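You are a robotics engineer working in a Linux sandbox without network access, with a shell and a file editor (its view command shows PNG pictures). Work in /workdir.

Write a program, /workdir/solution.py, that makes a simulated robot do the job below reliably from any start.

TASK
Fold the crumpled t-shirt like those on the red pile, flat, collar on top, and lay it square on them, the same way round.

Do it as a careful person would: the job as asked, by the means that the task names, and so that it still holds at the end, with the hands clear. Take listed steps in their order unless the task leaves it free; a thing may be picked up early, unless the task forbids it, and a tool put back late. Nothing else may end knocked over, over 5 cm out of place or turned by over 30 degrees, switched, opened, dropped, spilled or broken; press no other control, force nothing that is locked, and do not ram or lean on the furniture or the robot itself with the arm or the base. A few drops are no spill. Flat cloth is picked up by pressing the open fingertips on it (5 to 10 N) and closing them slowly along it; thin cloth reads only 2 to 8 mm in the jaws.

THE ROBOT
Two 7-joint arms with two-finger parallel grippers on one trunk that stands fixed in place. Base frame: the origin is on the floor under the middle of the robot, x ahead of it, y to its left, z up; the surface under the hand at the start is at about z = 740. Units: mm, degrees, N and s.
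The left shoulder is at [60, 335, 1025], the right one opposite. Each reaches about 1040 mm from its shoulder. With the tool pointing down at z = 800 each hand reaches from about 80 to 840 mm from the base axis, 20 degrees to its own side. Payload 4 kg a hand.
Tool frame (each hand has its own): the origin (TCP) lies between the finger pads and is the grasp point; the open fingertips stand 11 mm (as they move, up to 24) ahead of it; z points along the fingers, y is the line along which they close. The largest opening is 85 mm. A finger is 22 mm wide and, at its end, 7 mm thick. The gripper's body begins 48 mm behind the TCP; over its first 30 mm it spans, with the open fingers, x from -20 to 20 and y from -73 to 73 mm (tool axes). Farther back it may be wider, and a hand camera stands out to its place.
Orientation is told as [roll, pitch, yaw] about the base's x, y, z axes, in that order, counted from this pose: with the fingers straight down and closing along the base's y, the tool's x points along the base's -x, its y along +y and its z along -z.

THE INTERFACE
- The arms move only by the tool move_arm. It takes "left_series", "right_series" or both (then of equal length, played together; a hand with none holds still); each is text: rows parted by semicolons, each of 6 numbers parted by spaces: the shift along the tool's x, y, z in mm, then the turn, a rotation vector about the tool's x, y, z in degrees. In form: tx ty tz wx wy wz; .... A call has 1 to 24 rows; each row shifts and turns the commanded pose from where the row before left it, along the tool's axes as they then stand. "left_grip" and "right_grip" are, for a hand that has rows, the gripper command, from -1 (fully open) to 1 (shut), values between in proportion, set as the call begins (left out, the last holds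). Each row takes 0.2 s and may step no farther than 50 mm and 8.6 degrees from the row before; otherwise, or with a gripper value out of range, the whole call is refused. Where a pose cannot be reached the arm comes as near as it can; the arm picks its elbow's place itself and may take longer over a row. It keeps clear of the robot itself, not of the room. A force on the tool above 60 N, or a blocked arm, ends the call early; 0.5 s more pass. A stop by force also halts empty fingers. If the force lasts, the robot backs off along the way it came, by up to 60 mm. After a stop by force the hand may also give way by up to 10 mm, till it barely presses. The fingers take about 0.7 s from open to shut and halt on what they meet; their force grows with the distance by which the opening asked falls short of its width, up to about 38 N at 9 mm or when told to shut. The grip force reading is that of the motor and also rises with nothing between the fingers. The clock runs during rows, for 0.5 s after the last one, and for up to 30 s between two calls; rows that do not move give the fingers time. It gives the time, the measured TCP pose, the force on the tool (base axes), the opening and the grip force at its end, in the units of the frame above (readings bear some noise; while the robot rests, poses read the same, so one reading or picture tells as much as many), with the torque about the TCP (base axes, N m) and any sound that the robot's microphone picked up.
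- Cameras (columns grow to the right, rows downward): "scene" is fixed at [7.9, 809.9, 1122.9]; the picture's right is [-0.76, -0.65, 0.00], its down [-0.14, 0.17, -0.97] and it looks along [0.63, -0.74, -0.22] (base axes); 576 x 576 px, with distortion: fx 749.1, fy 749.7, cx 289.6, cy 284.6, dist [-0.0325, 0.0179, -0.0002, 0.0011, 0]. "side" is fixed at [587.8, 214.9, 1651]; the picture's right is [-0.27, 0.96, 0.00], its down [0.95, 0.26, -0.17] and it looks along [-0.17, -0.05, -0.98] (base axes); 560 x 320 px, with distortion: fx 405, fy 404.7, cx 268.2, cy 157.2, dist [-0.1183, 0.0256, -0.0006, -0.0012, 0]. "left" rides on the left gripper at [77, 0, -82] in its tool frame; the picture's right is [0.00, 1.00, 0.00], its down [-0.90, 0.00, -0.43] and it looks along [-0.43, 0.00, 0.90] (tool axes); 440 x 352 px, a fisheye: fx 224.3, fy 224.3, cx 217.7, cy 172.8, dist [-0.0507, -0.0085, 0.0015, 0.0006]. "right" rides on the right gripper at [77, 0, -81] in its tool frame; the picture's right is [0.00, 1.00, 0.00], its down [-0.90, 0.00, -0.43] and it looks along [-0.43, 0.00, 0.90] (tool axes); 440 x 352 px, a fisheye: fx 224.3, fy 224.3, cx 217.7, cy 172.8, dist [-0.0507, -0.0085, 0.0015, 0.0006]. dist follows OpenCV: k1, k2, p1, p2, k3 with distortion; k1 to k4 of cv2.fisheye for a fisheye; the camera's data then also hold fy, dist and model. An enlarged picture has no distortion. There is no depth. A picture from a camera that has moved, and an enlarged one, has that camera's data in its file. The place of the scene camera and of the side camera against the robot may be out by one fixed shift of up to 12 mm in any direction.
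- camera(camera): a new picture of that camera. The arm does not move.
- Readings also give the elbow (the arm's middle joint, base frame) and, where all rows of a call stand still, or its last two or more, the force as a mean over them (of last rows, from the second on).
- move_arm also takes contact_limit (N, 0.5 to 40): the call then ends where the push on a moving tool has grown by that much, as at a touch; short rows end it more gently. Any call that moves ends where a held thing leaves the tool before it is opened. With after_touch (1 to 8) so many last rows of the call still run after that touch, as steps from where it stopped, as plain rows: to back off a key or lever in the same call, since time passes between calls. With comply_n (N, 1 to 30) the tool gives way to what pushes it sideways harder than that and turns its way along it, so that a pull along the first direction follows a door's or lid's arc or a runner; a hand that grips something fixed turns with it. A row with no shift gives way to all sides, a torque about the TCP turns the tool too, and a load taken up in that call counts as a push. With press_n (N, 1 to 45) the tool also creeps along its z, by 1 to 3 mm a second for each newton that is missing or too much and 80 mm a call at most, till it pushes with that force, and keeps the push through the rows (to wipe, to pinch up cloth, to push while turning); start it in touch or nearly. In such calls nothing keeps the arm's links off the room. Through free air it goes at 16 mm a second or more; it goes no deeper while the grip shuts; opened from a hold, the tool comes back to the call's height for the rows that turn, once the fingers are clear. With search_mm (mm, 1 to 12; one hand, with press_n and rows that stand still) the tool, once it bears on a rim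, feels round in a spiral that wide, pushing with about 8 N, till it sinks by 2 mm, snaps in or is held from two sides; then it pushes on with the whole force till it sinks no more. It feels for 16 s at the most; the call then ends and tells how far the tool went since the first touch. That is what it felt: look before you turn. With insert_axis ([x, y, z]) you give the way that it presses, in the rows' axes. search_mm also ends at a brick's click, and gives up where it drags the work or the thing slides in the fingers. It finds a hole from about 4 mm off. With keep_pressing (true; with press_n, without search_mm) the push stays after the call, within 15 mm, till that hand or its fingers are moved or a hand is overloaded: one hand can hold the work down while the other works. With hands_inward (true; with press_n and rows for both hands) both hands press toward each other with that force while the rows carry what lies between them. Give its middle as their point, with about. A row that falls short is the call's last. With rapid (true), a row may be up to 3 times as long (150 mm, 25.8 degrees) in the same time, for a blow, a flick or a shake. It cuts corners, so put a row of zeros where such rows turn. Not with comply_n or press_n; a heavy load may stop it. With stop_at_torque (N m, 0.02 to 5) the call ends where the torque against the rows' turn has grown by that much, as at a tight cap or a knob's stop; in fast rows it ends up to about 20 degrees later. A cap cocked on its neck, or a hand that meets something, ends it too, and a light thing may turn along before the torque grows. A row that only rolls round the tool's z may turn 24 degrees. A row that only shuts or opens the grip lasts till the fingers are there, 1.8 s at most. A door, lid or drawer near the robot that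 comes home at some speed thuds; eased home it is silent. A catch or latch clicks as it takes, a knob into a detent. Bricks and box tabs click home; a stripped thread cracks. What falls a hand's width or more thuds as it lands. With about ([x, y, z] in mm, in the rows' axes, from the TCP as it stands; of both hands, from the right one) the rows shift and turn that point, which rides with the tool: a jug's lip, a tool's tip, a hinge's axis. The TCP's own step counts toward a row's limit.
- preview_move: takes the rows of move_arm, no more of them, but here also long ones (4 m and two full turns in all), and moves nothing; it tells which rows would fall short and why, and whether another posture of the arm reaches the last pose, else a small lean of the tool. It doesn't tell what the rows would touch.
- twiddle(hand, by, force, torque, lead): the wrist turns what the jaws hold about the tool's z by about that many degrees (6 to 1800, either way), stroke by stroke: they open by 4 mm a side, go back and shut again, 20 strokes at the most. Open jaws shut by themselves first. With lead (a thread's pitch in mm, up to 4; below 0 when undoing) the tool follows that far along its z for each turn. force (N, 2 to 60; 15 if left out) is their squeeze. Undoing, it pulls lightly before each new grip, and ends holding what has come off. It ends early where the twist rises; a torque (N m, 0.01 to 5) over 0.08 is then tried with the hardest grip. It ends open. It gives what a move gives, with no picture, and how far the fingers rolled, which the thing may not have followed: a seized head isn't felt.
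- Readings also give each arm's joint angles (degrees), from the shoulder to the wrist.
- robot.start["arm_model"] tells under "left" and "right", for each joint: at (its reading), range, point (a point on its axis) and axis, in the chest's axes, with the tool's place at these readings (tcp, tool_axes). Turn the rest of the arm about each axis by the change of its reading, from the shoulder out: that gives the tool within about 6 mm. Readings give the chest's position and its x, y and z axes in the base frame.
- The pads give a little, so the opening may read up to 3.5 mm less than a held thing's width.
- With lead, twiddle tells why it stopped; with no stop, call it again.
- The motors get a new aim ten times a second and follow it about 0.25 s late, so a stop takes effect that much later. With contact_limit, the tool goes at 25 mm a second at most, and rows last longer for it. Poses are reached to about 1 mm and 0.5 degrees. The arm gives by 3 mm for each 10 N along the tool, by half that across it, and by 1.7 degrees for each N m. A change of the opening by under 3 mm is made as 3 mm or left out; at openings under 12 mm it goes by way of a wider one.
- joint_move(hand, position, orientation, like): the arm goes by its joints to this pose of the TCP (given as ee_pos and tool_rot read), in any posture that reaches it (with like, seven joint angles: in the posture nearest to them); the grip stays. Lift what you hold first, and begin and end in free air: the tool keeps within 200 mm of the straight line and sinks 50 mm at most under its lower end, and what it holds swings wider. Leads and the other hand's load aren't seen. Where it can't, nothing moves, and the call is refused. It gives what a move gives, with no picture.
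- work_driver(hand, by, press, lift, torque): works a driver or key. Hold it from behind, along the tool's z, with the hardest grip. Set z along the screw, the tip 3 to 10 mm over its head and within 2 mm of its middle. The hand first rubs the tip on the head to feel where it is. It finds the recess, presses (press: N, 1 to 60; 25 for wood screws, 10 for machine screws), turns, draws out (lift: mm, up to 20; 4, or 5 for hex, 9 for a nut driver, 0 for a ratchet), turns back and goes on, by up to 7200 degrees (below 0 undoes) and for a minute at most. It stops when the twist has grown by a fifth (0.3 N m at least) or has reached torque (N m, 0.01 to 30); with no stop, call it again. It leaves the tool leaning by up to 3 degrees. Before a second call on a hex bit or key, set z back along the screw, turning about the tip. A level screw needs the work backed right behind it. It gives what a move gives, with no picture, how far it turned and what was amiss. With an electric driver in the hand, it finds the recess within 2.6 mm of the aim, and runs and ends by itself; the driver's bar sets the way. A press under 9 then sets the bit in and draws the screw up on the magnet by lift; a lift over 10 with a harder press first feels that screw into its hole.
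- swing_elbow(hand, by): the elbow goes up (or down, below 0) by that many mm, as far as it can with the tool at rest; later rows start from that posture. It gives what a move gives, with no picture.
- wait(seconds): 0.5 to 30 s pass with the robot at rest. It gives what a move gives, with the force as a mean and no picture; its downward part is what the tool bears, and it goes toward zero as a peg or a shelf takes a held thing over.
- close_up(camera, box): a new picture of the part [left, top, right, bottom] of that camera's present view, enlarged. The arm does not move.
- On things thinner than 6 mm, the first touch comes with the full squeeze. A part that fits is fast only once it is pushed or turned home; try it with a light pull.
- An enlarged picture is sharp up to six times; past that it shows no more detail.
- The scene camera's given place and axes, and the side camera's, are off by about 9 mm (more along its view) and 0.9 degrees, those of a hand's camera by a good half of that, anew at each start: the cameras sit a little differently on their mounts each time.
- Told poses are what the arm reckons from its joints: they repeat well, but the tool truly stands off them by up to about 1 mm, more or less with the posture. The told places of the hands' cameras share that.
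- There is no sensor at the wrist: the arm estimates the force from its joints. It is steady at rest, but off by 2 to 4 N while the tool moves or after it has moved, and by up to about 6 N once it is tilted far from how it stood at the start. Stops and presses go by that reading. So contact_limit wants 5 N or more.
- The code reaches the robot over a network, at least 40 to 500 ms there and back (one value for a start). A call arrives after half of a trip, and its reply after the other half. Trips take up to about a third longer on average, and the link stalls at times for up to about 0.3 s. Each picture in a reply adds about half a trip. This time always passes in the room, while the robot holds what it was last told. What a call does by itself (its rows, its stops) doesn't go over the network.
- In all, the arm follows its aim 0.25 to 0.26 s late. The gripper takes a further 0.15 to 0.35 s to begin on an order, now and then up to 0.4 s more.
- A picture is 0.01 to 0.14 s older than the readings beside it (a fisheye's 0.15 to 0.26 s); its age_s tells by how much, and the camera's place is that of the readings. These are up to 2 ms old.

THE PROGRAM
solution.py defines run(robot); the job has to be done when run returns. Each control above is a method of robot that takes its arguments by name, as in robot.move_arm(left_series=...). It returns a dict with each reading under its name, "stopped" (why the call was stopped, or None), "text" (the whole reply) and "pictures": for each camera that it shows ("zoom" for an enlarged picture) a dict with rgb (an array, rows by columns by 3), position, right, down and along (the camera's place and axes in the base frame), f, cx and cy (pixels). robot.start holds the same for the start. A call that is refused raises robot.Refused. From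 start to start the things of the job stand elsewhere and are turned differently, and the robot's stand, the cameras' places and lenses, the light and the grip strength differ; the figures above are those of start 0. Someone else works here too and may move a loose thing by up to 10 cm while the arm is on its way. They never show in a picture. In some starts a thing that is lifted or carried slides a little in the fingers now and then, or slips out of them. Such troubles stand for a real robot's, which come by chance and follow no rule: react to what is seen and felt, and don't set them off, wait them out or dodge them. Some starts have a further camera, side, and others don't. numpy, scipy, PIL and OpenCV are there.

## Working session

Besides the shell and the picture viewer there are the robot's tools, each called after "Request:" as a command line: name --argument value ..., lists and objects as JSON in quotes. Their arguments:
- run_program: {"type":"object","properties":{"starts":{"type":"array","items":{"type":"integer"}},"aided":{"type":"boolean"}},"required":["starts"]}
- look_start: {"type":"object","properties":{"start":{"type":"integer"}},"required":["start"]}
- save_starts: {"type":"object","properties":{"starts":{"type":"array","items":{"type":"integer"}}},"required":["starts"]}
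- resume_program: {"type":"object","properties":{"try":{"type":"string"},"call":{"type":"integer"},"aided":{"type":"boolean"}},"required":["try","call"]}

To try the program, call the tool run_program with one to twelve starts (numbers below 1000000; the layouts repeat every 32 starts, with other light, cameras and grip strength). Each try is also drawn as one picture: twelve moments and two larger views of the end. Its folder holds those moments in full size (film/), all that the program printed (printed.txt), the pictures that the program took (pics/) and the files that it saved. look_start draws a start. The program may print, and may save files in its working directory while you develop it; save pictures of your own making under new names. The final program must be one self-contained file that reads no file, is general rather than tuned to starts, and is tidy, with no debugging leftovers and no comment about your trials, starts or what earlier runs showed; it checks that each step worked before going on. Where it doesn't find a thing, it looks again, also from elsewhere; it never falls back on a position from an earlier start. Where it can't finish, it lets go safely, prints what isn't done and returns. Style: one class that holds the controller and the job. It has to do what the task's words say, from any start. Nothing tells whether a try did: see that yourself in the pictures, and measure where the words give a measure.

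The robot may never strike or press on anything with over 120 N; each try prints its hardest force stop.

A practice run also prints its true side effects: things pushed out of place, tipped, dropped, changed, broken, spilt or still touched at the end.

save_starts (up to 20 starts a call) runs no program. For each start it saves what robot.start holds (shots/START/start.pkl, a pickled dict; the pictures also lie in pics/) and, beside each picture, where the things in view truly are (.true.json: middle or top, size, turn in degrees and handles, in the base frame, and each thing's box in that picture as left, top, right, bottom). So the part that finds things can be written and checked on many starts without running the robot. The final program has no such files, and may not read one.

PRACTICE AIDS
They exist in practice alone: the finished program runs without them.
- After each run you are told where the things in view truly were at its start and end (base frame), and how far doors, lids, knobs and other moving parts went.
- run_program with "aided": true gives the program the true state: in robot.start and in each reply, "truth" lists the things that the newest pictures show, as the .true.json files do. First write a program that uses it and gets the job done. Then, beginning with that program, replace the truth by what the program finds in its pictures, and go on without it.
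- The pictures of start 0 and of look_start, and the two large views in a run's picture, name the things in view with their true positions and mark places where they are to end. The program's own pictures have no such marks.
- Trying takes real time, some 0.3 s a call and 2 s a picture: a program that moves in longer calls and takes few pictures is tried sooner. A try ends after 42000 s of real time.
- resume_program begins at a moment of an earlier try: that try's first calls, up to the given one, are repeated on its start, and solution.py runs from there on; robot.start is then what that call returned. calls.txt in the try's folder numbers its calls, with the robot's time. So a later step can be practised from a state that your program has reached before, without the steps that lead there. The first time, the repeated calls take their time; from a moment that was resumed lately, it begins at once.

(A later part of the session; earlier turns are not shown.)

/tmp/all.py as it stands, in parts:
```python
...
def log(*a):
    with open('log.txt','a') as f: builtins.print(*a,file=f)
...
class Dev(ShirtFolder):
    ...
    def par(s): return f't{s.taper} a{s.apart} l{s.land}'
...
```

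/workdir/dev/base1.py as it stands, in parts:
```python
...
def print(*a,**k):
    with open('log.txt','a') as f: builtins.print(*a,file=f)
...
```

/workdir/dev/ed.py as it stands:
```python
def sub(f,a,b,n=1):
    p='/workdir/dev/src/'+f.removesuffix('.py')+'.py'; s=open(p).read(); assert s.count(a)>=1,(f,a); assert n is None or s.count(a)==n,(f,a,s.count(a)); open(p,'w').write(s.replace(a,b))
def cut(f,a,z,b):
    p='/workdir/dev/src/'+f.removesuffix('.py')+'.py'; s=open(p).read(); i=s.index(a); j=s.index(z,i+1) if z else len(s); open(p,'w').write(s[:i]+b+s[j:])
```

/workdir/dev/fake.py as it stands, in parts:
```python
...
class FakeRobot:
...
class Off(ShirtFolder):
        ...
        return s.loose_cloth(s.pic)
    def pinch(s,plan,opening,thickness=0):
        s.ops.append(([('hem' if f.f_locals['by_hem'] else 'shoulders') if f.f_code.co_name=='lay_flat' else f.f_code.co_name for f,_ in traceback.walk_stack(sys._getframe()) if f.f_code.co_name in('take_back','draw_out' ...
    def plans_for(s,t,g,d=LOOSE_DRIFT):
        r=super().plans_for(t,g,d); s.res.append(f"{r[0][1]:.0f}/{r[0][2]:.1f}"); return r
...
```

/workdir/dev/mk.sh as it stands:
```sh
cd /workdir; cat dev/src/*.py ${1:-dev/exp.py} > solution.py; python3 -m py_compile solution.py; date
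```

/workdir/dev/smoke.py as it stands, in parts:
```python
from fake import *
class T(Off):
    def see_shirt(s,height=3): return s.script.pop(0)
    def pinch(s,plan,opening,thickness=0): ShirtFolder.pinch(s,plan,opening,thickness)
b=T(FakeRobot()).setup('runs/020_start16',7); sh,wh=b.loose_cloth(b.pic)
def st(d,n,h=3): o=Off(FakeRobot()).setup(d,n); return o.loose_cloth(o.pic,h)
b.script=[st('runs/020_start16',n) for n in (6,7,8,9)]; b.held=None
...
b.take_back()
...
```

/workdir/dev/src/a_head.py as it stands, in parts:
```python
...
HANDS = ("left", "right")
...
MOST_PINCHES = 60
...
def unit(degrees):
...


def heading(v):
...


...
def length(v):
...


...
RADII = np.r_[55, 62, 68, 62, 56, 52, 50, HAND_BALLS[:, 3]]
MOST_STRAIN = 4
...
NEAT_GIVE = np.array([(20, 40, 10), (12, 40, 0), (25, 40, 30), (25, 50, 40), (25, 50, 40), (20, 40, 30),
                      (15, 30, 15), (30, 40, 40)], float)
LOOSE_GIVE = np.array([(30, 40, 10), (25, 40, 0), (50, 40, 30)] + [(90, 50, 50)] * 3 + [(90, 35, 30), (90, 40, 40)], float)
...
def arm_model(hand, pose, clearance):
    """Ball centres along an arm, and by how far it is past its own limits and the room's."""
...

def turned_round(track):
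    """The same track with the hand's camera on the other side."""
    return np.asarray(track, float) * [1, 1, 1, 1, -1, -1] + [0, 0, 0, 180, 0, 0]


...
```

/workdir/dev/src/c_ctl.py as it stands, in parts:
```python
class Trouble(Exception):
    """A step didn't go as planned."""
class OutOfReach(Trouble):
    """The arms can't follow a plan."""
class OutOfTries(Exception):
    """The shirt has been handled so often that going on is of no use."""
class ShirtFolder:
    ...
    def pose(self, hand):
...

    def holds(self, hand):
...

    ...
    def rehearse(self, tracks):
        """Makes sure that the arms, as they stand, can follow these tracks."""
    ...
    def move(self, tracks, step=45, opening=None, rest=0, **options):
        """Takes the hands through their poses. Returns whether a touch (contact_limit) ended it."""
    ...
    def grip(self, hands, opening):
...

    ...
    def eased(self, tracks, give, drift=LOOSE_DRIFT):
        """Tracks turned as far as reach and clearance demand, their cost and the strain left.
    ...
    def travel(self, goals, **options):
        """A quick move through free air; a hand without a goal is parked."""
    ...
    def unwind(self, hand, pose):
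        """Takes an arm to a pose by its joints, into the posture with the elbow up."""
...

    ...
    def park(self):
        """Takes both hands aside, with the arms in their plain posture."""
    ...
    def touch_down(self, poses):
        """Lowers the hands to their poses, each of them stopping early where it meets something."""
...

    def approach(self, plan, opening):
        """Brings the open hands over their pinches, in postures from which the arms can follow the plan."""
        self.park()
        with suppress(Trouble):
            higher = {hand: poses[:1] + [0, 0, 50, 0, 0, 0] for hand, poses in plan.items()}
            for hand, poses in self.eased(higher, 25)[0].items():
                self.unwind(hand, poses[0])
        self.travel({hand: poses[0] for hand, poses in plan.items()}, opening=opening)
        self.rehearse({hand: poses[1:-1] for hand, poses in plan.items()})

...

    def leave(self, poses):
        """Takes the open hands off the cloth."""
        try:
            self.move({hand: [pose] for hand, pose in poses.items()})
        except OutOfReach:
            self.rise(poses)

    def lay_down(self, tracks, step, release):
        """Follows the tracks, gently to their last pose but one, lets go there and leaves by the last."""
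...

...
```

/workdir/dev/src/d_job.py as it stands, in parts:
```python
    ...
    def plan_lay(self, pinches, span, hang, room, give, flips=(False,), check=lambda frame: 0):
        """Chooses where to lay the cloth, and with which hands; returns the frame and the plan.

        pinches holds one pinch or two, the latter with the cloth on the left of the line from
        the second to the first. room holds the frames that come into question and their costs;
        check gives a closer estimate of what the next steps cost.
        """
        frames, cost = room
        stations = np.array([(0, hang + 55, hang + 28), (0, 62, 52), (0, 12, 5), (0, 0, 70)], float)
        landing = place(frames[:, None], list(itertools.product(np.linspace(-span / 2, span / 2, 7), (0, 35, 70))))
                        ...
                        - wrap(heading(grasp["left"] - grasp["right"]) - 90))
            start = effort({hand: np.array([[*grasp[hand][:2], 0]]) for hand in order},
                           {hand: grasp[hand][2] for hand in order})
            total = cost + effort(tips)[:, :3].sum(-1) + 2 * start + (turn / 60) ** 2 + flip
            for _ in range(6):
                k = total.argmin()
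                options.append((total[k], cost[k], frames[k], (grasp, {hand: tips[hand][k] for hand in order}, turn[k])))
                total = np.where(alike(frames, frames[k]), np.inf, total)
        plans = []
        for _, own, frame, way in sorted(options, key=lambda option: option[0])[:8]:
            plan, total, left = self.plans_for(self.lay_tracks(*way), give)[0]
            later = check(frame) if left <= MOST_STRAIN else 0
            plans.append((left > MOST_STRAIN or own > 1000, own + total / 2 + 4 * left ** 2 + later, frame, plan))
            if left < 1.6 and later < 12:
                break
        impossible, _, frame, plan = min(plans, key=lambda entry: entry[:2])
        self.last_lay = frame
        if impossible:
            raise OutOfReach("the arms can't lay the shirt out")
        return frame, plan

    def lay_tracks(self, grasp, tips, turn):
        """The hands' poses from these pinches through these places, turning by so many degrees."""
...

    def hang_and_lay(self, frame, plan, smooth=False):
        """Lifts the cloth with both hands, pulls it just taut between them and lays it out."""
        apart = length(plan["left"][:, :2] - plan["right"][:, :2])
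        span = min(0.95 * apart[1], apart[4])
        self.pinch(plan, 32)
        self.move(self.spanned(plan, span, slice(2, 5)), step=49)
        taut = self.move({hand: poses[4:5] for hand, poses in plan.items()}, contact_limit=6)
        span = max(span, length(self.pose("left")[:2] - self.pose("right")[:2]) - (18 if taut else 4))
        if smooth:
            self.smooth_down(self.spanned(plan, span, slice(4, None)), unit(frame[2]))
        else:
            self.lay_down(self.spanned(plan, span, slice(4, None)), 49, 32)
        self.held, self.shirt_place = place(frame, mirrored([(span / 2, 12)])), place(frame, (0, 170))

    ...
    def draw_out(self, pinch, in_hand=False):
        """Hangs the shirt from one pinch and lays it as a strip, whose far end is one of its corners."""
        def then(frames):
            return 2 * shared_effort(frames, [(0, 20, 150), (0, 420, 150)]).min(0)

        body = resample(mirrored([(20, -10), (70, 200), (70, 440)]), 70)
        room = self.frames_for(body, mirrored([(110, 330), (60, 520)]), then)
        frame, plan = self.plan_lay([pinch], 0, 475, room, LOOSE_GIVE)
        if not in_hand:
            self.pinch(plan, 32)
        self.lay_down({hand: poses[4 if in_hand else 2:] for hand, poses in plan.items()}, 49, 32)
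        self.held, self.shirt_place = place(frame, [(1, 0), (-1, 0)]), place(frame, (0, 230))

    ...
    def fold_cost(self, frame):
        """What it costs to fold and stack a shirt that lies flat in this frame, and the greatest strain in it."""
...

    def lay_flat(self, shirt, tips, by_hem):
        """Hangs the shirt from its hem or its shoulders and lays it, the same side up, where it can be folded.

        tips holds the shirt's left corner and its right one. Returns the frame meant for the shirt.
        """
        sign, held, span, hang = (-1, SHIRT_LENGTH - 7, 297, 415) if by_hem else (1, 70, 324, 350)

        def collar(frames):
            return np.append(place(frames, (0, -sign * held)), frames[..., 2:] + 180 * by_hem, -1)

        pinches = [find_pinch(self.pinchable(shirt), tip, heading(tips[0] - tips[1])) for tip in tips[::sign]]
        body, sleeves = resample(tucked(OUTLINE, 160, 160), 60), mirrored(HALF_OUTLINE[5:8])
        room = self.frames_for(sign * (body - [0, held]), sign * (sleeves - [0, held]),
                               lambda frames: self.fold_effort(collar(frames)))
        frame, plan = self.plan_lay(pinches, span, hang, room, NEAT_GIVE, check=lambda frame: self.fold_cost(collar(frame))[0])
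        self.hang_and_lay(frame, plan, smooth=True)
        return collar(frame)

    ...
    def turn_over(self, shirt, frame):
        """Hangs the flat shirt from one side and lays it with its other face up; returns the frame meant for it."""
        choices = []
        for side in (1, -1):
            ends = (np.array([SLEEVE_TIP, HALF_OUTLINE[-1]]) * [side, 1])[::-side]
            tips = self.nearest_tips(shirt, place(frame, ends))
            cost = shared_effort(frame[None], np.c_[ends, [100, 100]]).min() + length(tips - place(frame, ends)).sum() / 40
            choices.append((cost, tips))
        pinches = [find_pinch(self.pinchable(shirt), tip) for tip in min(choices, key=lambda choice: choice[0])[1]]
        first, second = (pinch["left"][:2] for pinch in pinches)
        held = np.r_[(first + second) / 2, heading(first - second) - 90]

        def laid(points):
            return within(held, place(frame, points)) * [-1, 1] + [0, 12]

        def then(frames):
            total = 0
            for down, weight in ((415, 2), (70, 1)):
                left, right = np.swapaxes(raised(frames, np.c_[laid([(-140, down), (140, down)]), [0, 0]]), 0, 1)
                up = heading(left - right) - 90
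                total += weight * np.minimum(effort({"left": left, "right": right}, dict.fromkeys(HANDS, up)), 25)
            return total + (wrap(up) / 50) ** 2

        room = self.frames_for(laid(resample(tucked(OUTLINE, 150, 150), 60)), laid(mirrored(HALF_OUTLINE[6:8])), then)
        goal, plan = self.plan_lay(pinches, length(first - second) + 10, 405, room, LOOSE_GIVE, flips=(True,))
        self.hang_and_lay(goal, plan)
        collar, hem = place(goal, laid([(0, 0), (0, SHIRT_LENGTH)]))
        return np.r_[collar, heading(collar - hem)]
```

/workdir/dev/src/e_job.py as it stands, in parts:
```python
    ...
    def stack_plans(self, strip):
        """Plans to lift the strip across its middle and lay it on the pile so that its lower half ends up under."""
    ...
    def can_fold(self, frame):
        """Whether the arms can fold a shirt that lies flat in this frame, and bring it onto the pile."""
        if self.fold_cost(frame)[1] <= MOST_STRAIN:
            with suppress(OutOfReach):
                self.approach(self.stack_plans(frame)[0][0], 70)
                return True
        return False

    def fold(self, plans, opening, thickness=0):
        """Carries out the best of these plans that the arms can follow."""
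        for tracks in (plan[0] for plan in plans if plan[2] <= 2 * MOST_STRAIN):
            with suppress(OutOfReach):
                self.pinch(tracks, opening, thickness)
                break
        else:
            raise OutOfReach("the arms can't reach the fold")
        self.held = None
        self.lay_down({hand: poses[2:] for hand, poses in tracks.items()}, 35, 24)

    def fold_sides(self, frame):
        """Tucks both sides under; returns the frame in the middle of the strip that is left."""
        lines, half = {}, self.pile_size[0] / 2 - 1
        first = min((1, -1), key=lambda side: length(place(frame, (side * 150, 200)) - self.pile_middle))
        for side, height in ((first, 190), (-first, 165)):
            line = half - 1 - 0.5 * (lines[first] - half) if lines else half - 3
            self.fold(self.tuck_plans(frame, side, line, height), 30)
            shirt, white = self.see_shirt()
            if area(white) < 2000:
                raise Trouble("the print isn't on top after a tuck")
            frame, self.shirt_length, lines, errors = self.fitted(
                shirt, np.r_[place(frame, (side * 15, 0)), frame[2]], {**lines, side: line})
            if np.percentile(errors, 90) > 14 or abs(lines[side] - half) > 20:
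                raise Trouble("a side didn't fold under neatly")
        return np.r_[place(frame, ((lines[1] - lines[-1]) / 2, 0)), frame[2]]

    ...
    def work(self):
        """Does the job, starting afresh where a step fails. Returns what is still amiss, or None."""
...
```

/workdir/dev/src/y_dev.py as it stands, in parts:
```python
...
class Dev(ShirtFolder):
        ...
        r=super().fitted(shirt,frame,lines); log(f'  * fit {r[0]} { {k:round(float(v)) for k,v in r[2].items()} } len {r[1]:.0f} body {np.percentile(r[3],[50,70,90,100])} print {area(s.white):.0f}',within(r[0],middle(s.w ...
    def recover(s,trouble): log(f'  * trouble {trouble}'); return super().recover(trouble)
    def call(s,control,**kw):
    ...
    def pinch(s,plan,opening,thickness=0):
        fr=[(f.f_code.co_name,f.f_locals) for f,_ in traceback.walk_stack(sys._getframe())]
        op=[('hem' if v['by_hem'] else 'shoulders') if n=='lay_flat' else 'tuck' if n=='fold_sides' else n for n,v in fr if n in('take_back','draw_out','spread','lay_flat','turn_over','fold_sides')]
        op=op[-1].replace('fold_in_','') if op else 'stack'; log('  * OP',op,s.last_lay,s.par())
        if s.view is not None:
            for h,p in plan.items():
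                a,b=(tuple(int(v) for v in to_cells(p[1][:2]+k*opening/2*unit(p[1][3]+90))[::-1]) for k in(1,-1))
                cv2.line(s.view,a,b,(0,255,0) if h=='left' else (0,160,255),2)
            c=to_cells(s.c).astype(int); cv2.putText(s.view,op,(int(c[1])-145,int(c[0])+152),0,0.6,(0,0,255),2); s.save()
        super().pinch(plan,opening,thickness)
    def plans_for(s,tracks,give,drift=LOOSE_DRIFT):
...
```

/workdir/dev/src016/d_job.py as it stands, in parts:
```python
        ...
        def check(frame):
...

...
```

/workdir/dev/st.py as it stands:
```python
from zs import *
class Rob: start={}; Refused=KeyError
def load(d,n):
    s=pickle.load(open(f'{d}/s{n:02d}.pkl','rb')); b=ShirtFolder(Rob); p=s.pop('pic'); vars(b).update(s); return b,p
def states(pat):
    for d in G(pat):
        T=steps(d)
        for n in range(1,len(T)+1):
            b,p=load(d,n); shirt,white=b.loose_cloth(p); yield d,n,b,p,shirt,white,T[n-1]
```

Request:
run_program --starts '[0,1,3,4,6,7,9,10,19,20,23,27]' --aided true

```text
start 0: the program ran to its end; ended at 142 s after 63 calls; force stops 0; side effects: none; picture: runs/028_start0/film.png
truly, at the start (base frame, mm): red kids t-shirt middle [618.0, 325.0, 766.0], its own corners (two of the hem, then the upper outer ends) [[637.0, 324.0, 741.0], [586.0, 369.0, 741.0], [555.0, 396.0, 745.0], [703.0, 276.0, 741.0]], the middle of its top edge [582.0, 435.0, 741.0], 24% lying open; folded kids t-shirt middle [595.0, -15.0, 771.0], turned -96.0 degrees; folded kids t-shirt middle [605.0, -18.0, 750.0], turned -98.0 degrees
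truly, at the end (base frame, mm): red kids t-shirt middle [618.0, 325.0, 766.0], its own corners (two of the hem, then the upper outer ends) [[637.0, 324.0, 741.0], [586.0, 369.0, 741.0], [555.0, 396.0, 745.0], [703.0, 276.0, 741.0]], the middle of its top edge [582.0, 435.0, 741.0], 24% lying open

start 1: the program ran to its end; ended at 233 s after 87 calls; force stops 0; side effects: none; picture: runs/028_start1/film.png
truly, at the start (base frame, mm): red kids t-shirt middle [451.0, -53.0, 766.0], its own corners (two of the hem, then the upper outer ends) [[467.0, -63.0, 741.0], [445.0, 0.0, 741.0], [430.0, 40.0, 745.0], [502.0, -138.0, 741.0]], the middle of its top edge [472.0, 60.0, 741.0], 24% lying open; folded kids t-shirt middle [396.0, -361.0, 771.0], turned -109.0 degrees; folded kids t-shirt middle [406.0, -359.0, 750.0], turned -112.0 degrees
truly, at the end (base frame, mm): red kids t-shirt middle [451.0, -53.0, 766.0], its own corners (two of the hem, then the upper outer ends) [[467.0, -63.0, 741.0], [445.0, 0.0, 741.0], [430.0, 40.0, 745.0], [502.0, -138.0, 741.0]], the middle of its top edge [472.0, 60.0, 741.0], 24% lying open; folded kids t-shirt middle [396.0, -361.0, 771.0], turned -109.0 degrees; folded kids t-shirt middle [406.0, -359.0, 750.0], turned -112.0 degrees

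start 3: the program ran to its end; ended at 152 s after 69 calls; force stops 0; side effects: none; picture: runs/028_start3/film.png
truly, at the start (base frame, mm): red kids t-shirt middle [489.0, 324.0, 766.0], its own corners (two of the hem, then the upper outer ends) [[508.0, 320.0, 741.0], [466.0, 372.0, 741.0], [439.0, 405.0, 745.0], [565.0, 261.0, 741.0]], the middle of its top edge [473.0, 438.0, 741.0], 24% lying open; folded kids t-shirt middle [428.0, -31.0, 771.0], turned -85.0 degrees; folded kids t-shirt middle [440.0, -24.0, 750.0], turned -88.0 degrees
truly, at the end (base frame, mm): red kids t-shirt middle [489.0, 324.0, 766.0], its own corners (two of the hem, then the upper outer ends) [[508.0, 320.0, 741.0], [466.0, 372.0, 741.0], [439.0, 405.0, 745.0], [565.0, 261.0, 741.0]], the middle of its top edge [473.0, 438.0, 741.0], 24% lying open

start 4: the program ran to its end; ended at 140 s after 58 calls; force stops 0; side effects: none; picture: runs/028_start4/film.png
truly, at the start (base frame, mm): red kids t-shirt middle [492.0, 9.0, 766.0], its own corners (two of the hem, then the upper outer ends) [[507.0, -4.0, 741.0], [494.0, 62.0, 741.0], [486.0, 103.0, 745.0], [530.0, -83.0, 741.0]], the middle of its top edge [531.0, 117.0, 741.0], 24% lying open; folded kids t-shirt middle [530.0, -348.0, 771.0], turned -123.0 degrees; folded kids t-shirt middle [538.0, -346.0, 750.0], turned -125.0 degrees
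truly, at the end (base frame, mm): red kids t-shirt middle [492.0, 9.0, 766.0], its own corners (two of the hem, then the upper outer ends) [[507.0, -4.0, 741.0], [494.0, 62.0, 741.0], [486.0, 103.0, 745.0], [530.0, -83.0, 741.0]], the middle of its top edge [531.0, 117.0, 741.0], 24% lying open; folded kids t-shirt middle [530.0, -348.0, 771.0], turned -123.0 degrees; folded kids t-shirt middle [538.0, -346.0, 750.0], turned -125.0 degrees

start 6: the program ran to its end; ended at 122 s after 58 calls; force stops 0; side effects: none; picture: runs/028_start6/film.png
truly, at the start (base frame, mm): red kids t-shirt middle [619.0, 192.0, 766.0], its own corners (two of the hem, then the upper outer ends) [[635.0, 182.0, 741.0], [613.0, 245.0, 741.0], [598.0, 285.0, 745.0], [670.0, 107.0, 741.0]], the middle of its top edge [641.0, 305.0, 741.0], 24% lying open; folded kids t-shirt middle [650.0, -76.0, 771.0], turned -122.0 degrees; folded kids t-shirt middle [658.0, -73.0, 750.0], turned -124.0 degrees
truly, at the end (base frame, mm): red kids t-shirt middle [619.0, 192.0, 766.0], its own corners (two of the hem, then the upper outer ends) [[635.0, 182.0, 741.0], [613.0, 245.0, 741.0], [598.0, 285.0, 745.0], [670.0, 107.0, 741.0]], the middle of its top edge [641.0, 305.0, 741.0], 24% lying open

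start 7: the program ran to its end; ended at 122 s after 57 calls; force stops 0; side effects: none; picture: runs/028_start7/film.png
truly, at the start (base frame, mm): red kids t-shirt middle [610.0, 398.0, 766.0], its own corners (two of the hem, then the upper outer ends) [[627.0, 390.0, 741.0], [598.0, 451.0, 741.0], [580.0, 489.0, 745.0], [669.0, 319.0, 741.0]], the middle of its top edge [620.0, 513.0, 741.0], 24% lying open; folded kids t-shirt middle [617.0, 122.0, 771.0], turned -111.0 degrees; folded kids t-shirt middle [627.0, 125.0, 750.0], turned -114.0 degrees
truly, at the end (base frame, mm): red kids t-shirt middle [610.0, 398.0, 766.0], its own corners (two of the hem, then the upper outer ends) [[627.0, 390.0, 741.0], [598.0, 451.0, 741.0], [580.0, 489.0, 745.0], [669.0, 319.0, 741.0]], the middle of its top edge [620.0, 513.0, 741.0], 24% lying open

start 9: the program ran to its end; ended at 150 s after 59 calls; force stops 0; side effects: none; picture: runs/028_start9/film.png
truly, at the start (base frame, mm): red kids t-shirt middle [473.0, 390.0, 766.0], its own corners (two of the hem, then the upper outer ends) [[492.0, 390.0, 741.0], [441.0, 433.0, 741.0], [409.0, 460.0, 745.0], [560.0, 342.0, 741.0]], the middle of its top edge [435.0, 499.0, 741.0], 24% lying open; folded kids t-shirt middle [400.0, 86.0, 771.0], turned -117.0 degrees; folded kids t-shirt middle [409.0, 90.0, 750.0], turned -120.0 degrees
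truly, at the end (base frame, mm): red kids t-shirt middle [473.0, 390.0, 766.0], its own corners (two of the hem, then the upper outer ends) [[492.0, 390.0, 741.0], [441.0, 433.0, 741.0], [409.0, 460.0, 745.0], [560.0, 342.0, 741.0]], the middle of its top edge [435.0, 499.0, 741.0], 24% lying open

start 10: the program ran to its end; ended at 141 s after 58 calls; force stops 0; side effects: none; picture: runs/028_start10/film.png
truly, at the start (base frame, mm): red kids t-shirt middle [586.0, 334.0, 766.0], its own corners (two of the hem, then the upper outer ends) [[605.0, 330.0, 741.0], [563.0, 382.0, 741.0], [537.0, 415.0, 745.0], [661.0, 270.0, 741.0]], the middle of its top edge [571.0, 448.0, 741.0], 24% lying open; folded kids t-shirt middle [487.0, 22.0, 771.0], turned -95.0 degrees; folded kids t-shirt middle [497.0, 20.0, 750.0], turned -98.0 degrees
truly, at the end (base frame, mm): red kids t-shirt middle [586.0, 334.0, 766.0], its own corners (two of the hem, then the upper outer ends) [[605.0, 330.0, 741.0], [563.0, 382.0, 741.0], [537.0, 415.0, 745.0], [661.0, 270.0, 741.0]], the middle of its top edge [571.0, 448.0, 741.0], 24% lying open; folded kids t-shirt middle [487.0, 22.0, 771.0], turned -95.0 degrees; folded kids t-shirt middle [497.0, 20.0, 750.0], turned -98.0 degrees

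start 19: the program ran to its end; ended at 127 s after 58 calls; force stops 0; side effects: none; picture: runs/028_start19/film.png
truly, at the start (base frame, mm): red kids t-shirt middle [514.0, 41.0, 766.0], its own corners (two of the hem, then the upper outer ends) [[533.0, 37.0, 741.0], [491.0, 89.0, 741.0], [465.0, 122.0, 745.0], [590.0, -23.0, 741.0]], the middle of its top edge [499.0, 155.0, 741.0], 24% lying open; folded kids t-shirt middle [511.0, -313.0, 771.0], turned -66.0 degrees; folded kids t-shirt middle [519.0, -307.0, 750.0], turned -68.0 degrees
truly, at the end (base frame, mm): red kids t-shirt middle [514.0, 41.0, 766.0], its own corners (two of the hem, then the upper outer ends) [[533.0, 37.0, 741.0], [491.0, 89.0, 741.0], [465.0, 122.0, 745.0], [590.0, -23.0, 741.0]], the middle of its top edge [499.0, 155.0, 741.0], 24% lying open; folded kids t-shirt middle [511.0, -313.0, 771.0], turned -66.0 degrees; folded kids t-shirt middle [519.0, -307.0, 750.0], turned -68.0 degrees

start 20: the program ran to its end; ended at 150 s after 59 calls; force stops 0; side effects: none; picture: runs/028_start20/film.png
truly, at the start (base frame, mm): red kids t-shirt middle [667.0, 45.0, 766.0], its own corners (two of the hem, then the upper outer ends) [[682.0, 33.0, 741.0], [665.0, 98.0, 741.0], [653.0, 139.0, 745.0], [711.0, -44.0, 741.0]], the middle of its top edge [697.0, 155.0, 741.0], 24% lying open; folded kids t-shirt middle [732.0, -260.0, 771.0], turned -118.0 degrees; folded kids t-shirt middle [741.0, -257.0, 750.0], turned -121.0 degrees
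truly, at the end (base frame, mm): red kids t-shirt middle [667.0, 45.0, 766.0], its own corners (two of the hem, then the upper outer ends) [[682.0, 33.0, 741.0], [665.0, 98.0, 741.0], [653.0, 139.0, 745.0], [711.0, -44.0, 741.0]], the middle of its top edge [697.0, 155.0, 741.0], 24% lying open

start 23: the program ran to its end; ended at 189 s after 74 calls; force stops 0; side effects: none; picture: runs/028_start23/film.png
truly, at the start (base frame, mm): red kids t-shirt middle [603.0, -99.0, 766.0], its own corners (two of the hem, then the upper outer ends) [[622.0, -103.0, 741.0], [581.0, -50.0, 741.0], [555.0, -17.0, 745.0], [678.0, -164.0, 741.0]], the middle of its top edge [589.0, 15.0, 741.0], 24% lying open; folded kids t-shirt middle [504.0, -396.0, 771.0], turned -70.0 degrees; folded kids t-shirt middle [512.0, -386.0, 750.0], turned -73.0 degrees
truly, at the end (base frame, mm): red kids t-shirt middle [603.0, -99.0, 766.0], its own corners (two of the hem, then the upper outer ends) [[622.0, -103.0, 741.0], [581.0, -50.0, 741.0], [555.0, -17.0, 745.0], [678.0, -164.0, 741.0]], the middle of its top edge [589.0, 15.0, 741.0], 24% lying open; folded kids t-shirt middle [504.0, -396.0, 771.0], turned -70.0 degrees; folded kids t-shirt middle [512.0, -386.0, 750.0], turned -73.0 degrees

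start 27: the program ran to its end; ended at 131 s after 58 calls; force stops 0; side effects: none; picture: runs/028_start27/film.png
truly, at the start (base frame, mm): red kids t-shirt middle [588.0, 283.0, 766.0], its own corners (two of the hem, then the upper outer ends) [[607.0, 280.0, 741.0], [562.0, 329.0, 741.0], [533.0, 360.0, 745.0], [668.0, 225.0, 741.0]], the middle of its top edge [564.0, 395.0, 741.0], 24% lying open; folded kids t-shirt middle [530.0, -66.0, 771.0], turned -69.0 degrees; folded kids t-shirt middle [538.0, -57.0, 750.0], turned -72.0 degrees
truly, at the end (base frame, mm): red kids t-shirt middle [588.0, 283.0, 766.0], its own corners (two of the hem, then the upper outer ends) [[607.0, 280.0, 741.0], [562.0, 329.0, 741.0], [533.0, 360.0, 745.0], [668.0, 225.0, 741.0]], the middle of its top edge [564.0, 395.0, 741.0], 24% lying open
```

```bash
cd /workdir; grep -E "DRY|preview|Error|stopped|Trouble|OutOf" runs/028_*/log.txt | sed 's/runs.028_//; s/.log.txt//' | cut -c1-200; grep -c "park>unwind" runs/028_*/log.txt | tr '\n' ' '
```

```text
start0:  * DRY [530. 147. -80.] 28 ['12/0.5 ok']
start0:      preview left hand would fall short: row 11, 13 (row 11: the arm would meet the other arm; short by 18.0 mm and 8.0 degrees; no clear posture reaches the last pose from here; it does with 
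start0:  * DRY [470. 567.  90.] 33 ['104/4.4 FAIL the arms would fall short', '108/2.5 ok']
start0:  * DRY [750. 387.  20.] 35 ['7/0.1 ok']
start1:  * DRY [666. -40. -10.] 1 ['6/0.3 ok']
start1:      preview left hand would fall short: row 8, 9 (row 8: the arm would meet the other arm; short by 6.0 mm and 0.0 degrees; no clear posture reaches the last pose from here; it does with the 
start1:  * DRY [646. -85. -40.] 2 ['35/0.7 FAIL the arms would fall short', '195/2.3 ok']
start1:  * DRY [666. 110.  10.] 2 ['6/0.4 ok']
start1:      preview left hand would fall short: row 10 (row 10: the arm would meet the other arm; short by 76.0 mm and 17.0 degrees; no clear posture reaches the last pose from here; it does with the
start1:  * DRY [640. -85. -40.] 0 ['36/1.5 FAIL the arms would fall short', '196/4.0 ok']
start10:  * DRY [528. 169. -80.] 32 ['12/0.1 ok']
start10:      preview right hand would fall short: row 11 (row 11: the arm would meet the robot's body; short by 8.0 mm and 1.0 degrees; no clear posture reaches the last pose from here; it does with 
start10:  * DRY [ 748. -311.  -10.] 43 ['2/0.0 FAIL the arms would fall short', '9/0.7 ok']
start10:[   99] #57 t=141.3  14r stopped in row 7 (left hand): the arm was blocked (arm near the other arm); the commanded  L[540,-41,973,-103,20,28] F[0.3,-0.3,1.2] w70.3 q[38,22,10,99,-31,31,100] R[
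start10:    raise Trouble(f"the arm {stopped}")
start10:<run_path>.Trouble: the arm stopped in row 7 (left hand): the arm was blocked (arm near the other arm); the commanded pose is now the measured one
start19:  * DRY [666.  95.  20.] 1 ['5/0.0 ok']
start19:  * DRY [666. 245.  30.] 2 ['5/0.1 ok']
start19:  * DRY [666.  50. -10.] 3 ['6/0.3 ok']
start20:  * DRY [898. 125.  10.] 18 ['8/0.8 ok']
start20:  * DRY [638. -85. -90.] 23 ['12/0.2 ok']
start20:  * DRY [678. 365.  80.] 32 ['111/1.7 ok']
start23:      preview left hand would fall short: row 11 (row 11: the arm would meet the other arm; short by 32.0 mm and 3.0 degrees; no clear posture reaches the last pose from here; it does with the
start23:  * DRY [818. 215.  20.] 5 ['13/0.6 FAIL the arms would fall short', '49/0.8 ok']
start23:      preview left hand would fall short: row 13 (row 13: the arm would meet the other arm; short by 13.0 mm and 1.0 degrees; no clear posture reaches the last pose from here; it does with the
start23:  * DRY [818.  65.  10.] 5 ['14/0.3 FAIL the arms would fall short', '36/1.5 ok']
start23:      preview left hand would fall short: row 11 (row 11: the arm would meet the other arm; short by 5.0 mm and 1.0 degrees; no clear posture reaches the last pose from here; it does with the 
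start23:  * DRY [818. -85. -10.] 6 ['8/0.2 FAIL the arms would fall short', '39/0.0 ok']
start27:  * DRY [762. 333.  20.] 15 ['10/0.9 ok']
start27:  * DRY [482. 543.  90.] 15 ['62/1.4 ok']
start27:  * DRY [522.  93. -80.] 32 ['34/0.8 ok']
start3:      preview left hand would fall short: row 9, 10, 11, 12, 13 (row 9: the arm would meet the other arm; short by 82.0 mm and 13.0 degrees; no clear posture reaches the last pose from here; it
start3:  * DRY [402. 559.  90.] 15 ['18/0.9 FAIL the arms would fall short', '128/2.9 ok']
start3:  * DRY [502. 124. -70.] 20 ['13/0.4 ok']
start3:      preview left hand would fall short: row 11 (row 11: the arm would meet the robot's body; short by 14.0 mm and 2.0 degrees; another posture of the arm reaches the last pose)
start3:  * DRY [662. 454.  30.] 22 ['7/0.4 FAIL the arms would fall short', '10/0.4 ok']
start4:  * DRY [646. -70. -40.] 2 ['7/0.1 ok']
start4:  * DRY [666.  20. -10.] 3 ['3/0.1 ok']
start4:  * DRY [666.  80.  20.] 4 ['4/0.3 ok']
start6:  * DRY [578. 117. -80.] 24 ['14/1.3 ok']
start6:  * DRY [798. 327.  20.] 27 ['14/0.6 ok']
start6:  * DRY [558. 537.  90.] 45 ['127/4.6 ok']
start7:  * DRY [ 748. -224.  -20.] 26 ['5/0.1 ok']
start7:  * DRY [ 888. -164.    0.] 68 ['5/0.1 ok']
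start7:  * DRY [528. 226. -80.] 133 ['24/0.3 ok']
start9:  * DRY [ 666. -216.    0.] 24 ['7/0.1 ok']
start9:  * DRY [ 726. -366.  -60.] 44 ['22/0.6 ok']
start9:  * DRY [486. 234. -70.] 50 ['24/1.7 ok']
runs/028_start0/log.txt:0 runs/028_start1/log.txt:9 runs/028_start10/log.txt:0 runs/028_start19/log.txt:1 runs/028_start20/log.txt:1 runs/028_start23/log.txt:2 runs/028_start27/log.txt:0 runs/028_start3/log.txt:1 runs/028_start4/log.txt:1 runs/028_start6/log.txt:0 runs/028_start7/log.txt:0 runs/028_start9/log.txt:2 
```

```bash
cd /workdir; cat > dev/t.py <<'E'
from fake import *
import re,ast
names='u1 u2 el f1 f2 f3 wr h1 h2 h3 b+ b- cam c+ c- fin'.split()
def one(d):
    out=[]; b=Off(FakeRobot()); b.res=[]; why=''
    for l in open(d+'/log.txt'):
        if '* pile' in l:
            a=re.findall(r'\[([^][]*)\]',l); b.pile=np.array(a[0].split(),float); b.pile_size=np.array(a[1].split(),float); b.pile_top=float(re.search(r'\] ([\d.]+) \[\[',l).group(1)); b.edges=np.array(ast.literal_eval(l[l.index('[['):]))
        if 'preview' in l and not why: why=re.search(r'row \d+: the arm would (.*?degrees)',l).group(1)
        if '* DRY' in l:
            f=np.array(re.search(r'\[([^][]*)\]',l).group(1).split(),float); res=ast.literal_eval(l[l.rindex("] ",0,l.index("['"))+2:].split(' ',1)[1]) if "['" in l else []
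            for p,r in zip(b.stack_plans(f),res):
                L,R=(arm_model(h,p[0][h],b.clearance)[0] for h in HANDS); D=length(L[:,:,None]-R[:,None])-RADII[:,None]-RADII
                A=D.copy(); A[:,7:,7:]=999; k=np.unravel_index(A.argmin(),A.shape); H=D[:,7:,7:]; j=np.unravel_index(H.argmin(),H.shape)
                out.append(f"{d[14:]:3} {'FAIL' if 'FAIL' in r else 'ok  '} {p[1]:4.0f} arm {A.min():3.0f} at {k[0]} {names[k[1]]}-{names[k[2]]}  hand {H.min():3.0f} at {j[0]} {names[7+j[1]]}-{names[7+j[2]]} {why if 'FAIL' in r else ''}")
            why=''
    return out
from multiprocessing import Pool
print('\n'.join(sorted(sum(Pool(2).map(one,G('runs/028_*')),[]),key=lambda s:(s[4],int(s[18:21])))))
E
OMP_NUM_THREADS=1 OPENBLAS_NUM_THREADS=1 python3 dev/t.py
```

```text
3   FAIL   19 arm  21 at 2 u2-wr  hand  24 at 1 h3-cam meet the other arm; short by 82.0 mm and 13.0 degrees
1   FAIL   30 arm  22 at 1 wr-f3  hand  27 at 8 h3-h3 meet the other arm; short by 6.0 mm and 0.0 degrees
1   FAIL   32 arm  22 at 2 f3-f2  hand  25 at 8 h3-h3 meet the other arm; short by 76.0 mm and 17.0 degrees
23  FAIL   13 arm  23 at 9 wr-u1  hand  25 at 1 cam-h3 meet the other arm; short by 13.0 mm and 1.0 degrees
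3   FAIL    7 arm  25 at 9 wr-wr  hand  29 at 9 h2-h2 meet the robot's body; short by 14.0 mm and 2.0 degrees
10  FAIL    2 arm  25 at 6 wr-wr  hand  30 at 6 h2-h2 meet the robot's body; short by 8.0 mm and 1.0 degrees
23  FAIL   12 arm  27 at 6 wr-u1  hand  24 at 0 cam-h3 meet the other arm; short by 5.0 mm and 1.0 degrees
0   FAIL  124 arm  92 at 2 wr-f2  hand  22 at 1 cam-b- meet the other arm; short by 18.0 mm and 8.0 degrees
23  FAIL   37 arm  94 at 9 wr-u1  hand  29 at 1 cam-cam meet the other arm; short by 32.0 mm and 3.0 degrees
23  ok    352 arm   9 at 7 wr-u1  hand   7 at 0 cam-b- 
0   ok    137 arm  15 at 6 f3-f3  hand  18 at 6 h3-h3 
1   ok    195 arm  19 at 6 f3-u2  hand  17 at 7 cam-b+ 
9   ok     27 arm  19 at 2 u2-wr  hand  31 at 9 b+-cam 
9   ok     24 arm  22 at 3 wr-f1  hand  58 at 9 b--h3 
1   ok    180 arm  23 at 3 el-wr  hand  17 at 1 cam-cam 
6   ok     14 arm  23 at 3 f1-h1  hand  26 at 1 h3-cam 
27  ok     35 arm  23 at 2 f1-wr  hand  25 at 0 h3-cam 
1   ok      6 arm  25 at 1 wr-wr  hand  29 at 4 h2-h2 
1   ok      6 arm  25 at 0 wr-wr  hand  30 at 0 h2-h2 
4   ok      3 arm  25 at 1 wr-wr  hand  29 at 6 h2-h2 
4   ok      4 arm  25 at 1 wr-wr  hand  30 at 1 h2-h2 
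10  ok     12 arm  25 at 0 u2-wr  hand  25 at 7 h3-cam 
20  ok      8 arm  25 at 8 wr-wr  hand  29 at 7 h2-h2 
27  ok     18 arm  25 at 1 wr-wr  hand  29 at 9 h2-h2 
0   ok     16 arm  26 at 0 u2-wr  hand  27 at 1 h3-cam 
3   ok     12 arm  26 at 3 el-wr  hand  27 at 9 b--cam 
20  ok     12 arm  26 at 1 f1-wr  hand  24 at 1 h3-cam 
7   ok     24 arm  27 at 2 u2-wr  hand  25 at 9 h3-cam 
19  ok      6 arm  29 at 8 wr-u1  hand  24 at 7 cam-b+ 
19  ok      6 arm  31 at 8 wr-u1  hand  25 at 1 cam-h3 
19  ok      5 arm  32 at 8 wr-u1  hand  25 at 6 cam-h3 
23  ok     46 arm  91 at 9 wr-u1  hand  22 at 8 cam-cam 
6   ok    123 arm  98 at 3 wr-f2  hand  20 at 6 cam-h3 
27  ok     67 arm 118 at 8 c+-wr  hand  19 at 1 cam-b- 
23  ok     95 arm 120 at 9 wr-u1  hand  20 at 1 cam-c+ 
9   ok      7 arm 121 at 8 u1-wr  hand  25 at 0 h3-cam 
0   ok      7 arm 124 at 9 wr-c-  hand  25 at 1 h3-cam 
7   ok      5 arm 124 at 4 f3-wr  hand  25 at 4 h3-cam 
4   ok      7 arm 126 at 5 wr-c-  hand  25 at 8 b+-cam 
10  ok      7 arm 128 at 8 c+-wr  hand  25 at 5 cam-h3 
3   ok      9 arm 129 at 0 c+-wr  hand  25 at 1 cam-h3 
6   ok      7 arm 129 at 9 wr-c+  hand  25 at 9 h3-cam 
7   ok      5 arm 130 at 2 wr-c-  hand  25 at 1 h3-cam 
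3   ok    120 arm 134 at 0 c+-f3  hand  19 at 1 cam-b- 
20  ok     92 arm 146 at 1 c+-f3  hand  21 at 4 cam-cam 
```

```bash
cd /workdir; cat > dev/t2.py <<'E'
from ed import *
cut('c_ctl','    def approach(','    def leave(','''    def approach(self, plans, opening):
        """Brings the open hands over the pinches of the first plan that the arms can follow; returns that plan."""
        for plan in plans:
            self.park()
            with suppress(Trouble):
                higher = {hand: poses[:1] + [0, 0, 50, 0, 0, 0] for hand, poses in plan.items()}
                for hand, poses in self.eased(higher, 25)[0].items():
                    self.unwind(hand, poses[0])
            with suppress(OutOfReach):
                self.travel({hand: poses[0] for hand, poses in plan.items()}, opening=opening)
                self.rehearse({hand: poses[1:-1] for hand, poses in plan.items()})
                return plan
        raise OutOfReach("the arms would fall short")

    def pinch(self, plans, opening, thickness=0):
        """Presses the open fingertips on the cloth and closes them; once more, a little aside, if they get too little.

        Returns the plan that is to be followed.
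        """
        plan = self.approach(plans, opening)
        self.pinches += 1
        if self.pinches > MOST_PINCHES:
            raise OutOfTries("the shirt couldn't be folded")
        spots, rise = {hand: poses[1] for hand, poses in plan.items()}, -36
        for last in (False, True):
            self.move({hand: [np.r_[spot[:2], self.pose(hand)[2] + rise, spot[3:]]] for hand, spot in spots.items()},
                      opening=opening)
            self.touch_down(spots)
            self.grip(spots, 0)
            weak = [hand for hand in spots if not self.holds(hand) or not last and self.state[hand + "_width"] < thickness]
            if not weak:
                return plan
            self.grip(plan if last else weak, opening)
            aside = {hand: unit(heading(spots[hand][:2] - self.shirt_place)) * (7 if thickness else -5) for hand in weak}
            spots, rise = {hand: spots[hand] + np.r_[aside[hand], -1.5, 0, 0, 0] for hand in weak}, 20
        raise Trouble("a pinch missed the cloth")

''')
sub('a_head','def turned_round(','''def workable(options, most_cost=np.inf, most_strain=MOST_STRAIN):
    """The plans among these results of ease that are within the arms' means."""
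    return [plan for plan, cost, left in options if cost < most_cost and left <= most_strain]


def turned_round(''')
sub('d_job','returns the frame and the plan.','returns the frame and plans for it.')
sub('d_job','''        plans = []
        for _, own, frame, way in sorted(options, key=lambda option: option[0])[:8]:
            plan, total, left = self.plans_for(self.lay_tracks(*way), give)[0]
            later = check(frame) if left <= MOST_STRAIN else 0
            plans.append((left > MOST_STRAIN or own > 1000, own + total / 2 + 4 * left ** 2 + later, frame, plan))
''','''        choices = []
        for _, own, frame, way in sorted(options, key=lambda option: option[0])[:8]:
            ways = self.plans_for(self.lay_tracks(*way), give)
            _, total, left = ways[0]
            later = check(frame) if left <= MOST_STRAIN else 0
            choices.append((left > MOST_STRAIN or own > 1000, own + total / 2 + 4 * left ** 2 + later,
                            frame, workable(ways, total + 50)))
''')
sub('d_job','''        impossible, _, frame, plan = min(plans, key=lambda entry: entry[:2])''','''        impossible, _, frame, plans = min(choices, key=lambda choice: choice[:2])''')
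sub('d_job','''        return frame, plan

''','''        return frame, plans

''')
sub('d_job','def hang_and_lay(self, frame, plan, smooth=False):','def hang_and_lay(self, frame, plans, smooth=False):')
sub('d_job','''        apart = length(plan["left"][:, :2] - plan["right"][:, :2])
        span = min(0.95 * apart[1], apart[4])
        self.pinch(plan, 32)
''','''        plan = self.pinch(plans, 32)
        apart = length(plan["left"][:, :2] - plan["right"][:, :2])
        span = min(0.95 * apart[1], apart[4])
''')
sub('d_job','''        frame, plan = self.plan_lay([pinch], 0, 475, room, LOOSE_GIVE)
        if not in_hand:
            self.pinch(plan, 32)
''','''        frame, plans = self.plan_lay([pinch], 0, 475, room, LOOSE_GIVE)
        plan = plans[0] if in_hand else self.pinch(plans, 32)
''')
sub('d_job','''        frame, plan = self.plan_lay(pinches, span, hang, room, NEAT_GIVE, check=lambda frame: self.fold_cost(collar(frame))[0])
        self.hang_and_lay(frame, plan, smooth=True)''','''        frame, plans = self.plan_lay(pinches, span, hang, room, NEAT_GIVE, check=lambda frame: self.fold_cost(collar(frame))[0])
        self.hang_and_lay(frame, plans, smooth=True)''')
sub('d_job','''        goal, plan = self.plan_lay(pinches, length(first - second) + 10, 405, room, LOOSE_GIVE, flips=(True,))
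        self.hang_and_lay(goal, plan)''','''        goal, plans = self.plan_lay(pinches, length(first - second) + 10, 405, room, LOOSE_GIVE, flips=(True,))
        self.hang_and_lay(goal, plans)''')
sub('e_job','self.approach(self.stack_plans(frame)[0][0], 70)','self.approach(workable(self.stack_plans(frame), 60 + 40 * len(self.shunned)), 70)')
cut('e_job','    def fold(self, plans','    def fold_sides','''    def fold(self, options, opening, thickness=0):
        """Carries out the best of these plans that the arms can follow."""
        plan = self.pinch(workable(options, most_strain=2 * MOST_STRAIN), opening, thickness)
        self.held = None
        self.lay_down({hand: poses[2:] for hand, poses in plan.items()}, 35, 24)

''')
sub('y_dev','''    def pinch(s,plan,opening,thickness=0):
''','''    def pinch(s,plans,opening,thickness=0):
        plan=plans[0] if plans else {}
''')
sub('y_dev','        super().pinch(plan,opening,thickness)','        return super().pinch(plans,opening,thickness)')
sub('y_dev','''    def recover(s,trouble)''','''    def can_fold(s,frame):
        r=super().can_fold(frame); log('  * can_fold',r); return r
    def fold_sides(s,frame):
        s.strip=super().fold_sides(frame); log('  * PACKET',s.n,s.strip,s.par()); return s.strip
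    def recover(s,trouble)''')
E
cd dev; python3 t2.py; cd ..; sed -i 's/; super().pinch(plan,opening)$/; return super().pinch(plan,opening)/; s/\[-1\],plan)); /[-1],plan[0])); /' dev/fake.py; sed -i 's/thickness=0): ShirtFolder.pinch/thickness=0): return ShirtFolder.pinch/' dev/smoke.py; grep -n "def pinch" -A2 dev/fake.py | cut -c1-100,300-; python3 dev/smoke.py | head -5; python3 dev/fake.py runs/026_start15 2>&1 | tail -30
cat > dev/exp.py <<'E'
class Exp(Dev):
    limit=9500; again=True
    def vary(s):
        k=s.id+s.finals
        s.apart=(58,66)[k%2]; s.land=(0,15)[(s.id//2+s.finals)%2]
@guarded
def run(robot):
    e=Exp(robot); e.vary(); log(e.work())
E
sh dev/mk.sh
```

```text
33:    def pinch(s,plan,opening,thickness=0):
34-        s.ops.append(([('hem' if f.f_locals['by_hem'] else 'shoulders') if f.f_code.co_name=='layh(plan,opening)
35-    def plans_for(s,t,g,d=LOOSE_DRIFT):
[771.7 176.8  17.6] 423.89761042107045
[777.2 179.4  17.5] 425.6708130279253
['1/0.2', '12/0.2', '12/0.2', '572/7.7']
True [448.1 111.5]
start0/final1.pkl {'ze is off': 2.97, 'ticks out': 4.5, "'t square": 1.23, 'he middle': 1.23, 's are off': 1.04, 'ies askew': 1.07}
026_start15 1 draw_out [ 238.   45. -100.] 1/0.0 1.1s 
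026_start15 2 spread [598. 450.   0.] 1/0.2 1.5s 
026_start15 3 spread [598. 450.   0.] 4/0.4 1.6s 
026_start15 4 spread [598. 450.   0.] 9/1.2 1.7s 
026_start15 5 hem [ 198. -210. -180.] 4/0.0 21/1.4 629/9.0 462/8.3 662/11.2 27.0s [0, 2]
026_start15 6 hem [ 198. -210. -180.] 1/0.1 42/1.8 5/0.1 4/0.5 185/4.7 5.3s [0, 0]
026_start15 7 hem [ 198. -210. -180.] 1/0.1 42/1.9 5/0.1 4/0.5 185/4.7 4.6s [7, 1]
026_start15 8 hem [338. 600. 110.] 19/0.8 325/6.3 104/6.2 978/9.7 813/16.3 13.9s [-87, 3]
026_start15 9 hem [ 298. -240. -180.] 245/6.1 356/9.4 188/5.9 610/11.7 1193/14.9 13.4s [36, -18]
026_start15 10 spread [598. 450.   0.] 9/0.8 1.6s 
026_start15 11 spread [598. 450.   0.] 10/0.4 1.8s 
026_start15 12 spread [598. 450.   0.] 22/1.0 1.7s 
026_start15 13 spread [598. 555.  10.] 54/3.3 110/6.5 504/11.8 96/1.7 16/0.5 2.7s 
026_start15 14 spread [598. 450.   0.] 2/0.3 1.4s 
026_start15 15 spread [598. 450.   0.] 6/1.2 1.4s 
026_start15 16 spread [598. 450.   0.] 4/0.6 1.7s 
026_start15 17 spread [598. 450.   0.] 9/1.0 1.3s 
026_start15 18 spread [698. 420.   0.] 16/1.7 8/0.9 1.6s 
026_start15 19 spread [598. 450.   0.] 2/0.2 1.5s 
026_start15 20 hem [ 198. -210. -180.] 1/0.1 41/2.0 4/0.1 4/0.5 185/4.7 5.3s [0, 11]
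026_start15 21 hem [ 198. -210. -180.] 1/0.1 41/2.0 4/0.1 4/0.5 185/4.7 5.2s [0, 15]
026_start15 22 hem [ 198. -210. -180.] 4/0.0 21/1.4 629/9.0 19123/48.8 17750/51.6 20.0s [2, 15]
026_start15 23 hem [ 198. -210. -180.] 138/4.5 280/11.3 128/4.3 19701/49.4 17294/51.7 12.5s [-1, 0]
026_start15 24 hem [338. 600. 110.] 4/0.0 21/1.4 629/9.0 20479/50.3 17150/52.8 22.3s [-6, 3]
026_start15 25 spread [598. 450.   0.] 2/0.2 1.4s 
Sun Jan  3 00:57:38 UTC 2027
```

```bash
cd /workdir; sh dev/mk.sh; tail -12 solution.py; ls runs | tail -3; cp -r dev/src dev/src029
```

```text
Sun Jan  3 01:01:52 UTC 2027
    def run(robot):
        try: f(robot)
        except (Exception,SystemExit): log(traceback.format_exc())
    return run
class Exp(Dev):
    limit=9500; again=True
    def vary(s):
        k=s.id+s.finals
        s.apart=(58,66)[k%2]; s.land=(0,15)[(s.id//2+s.finals)%2]
@guarded
def run(robot):
    e=Exp(robot); e.vary(); log(e.work())
028_start6
028_start7
028_start9
```

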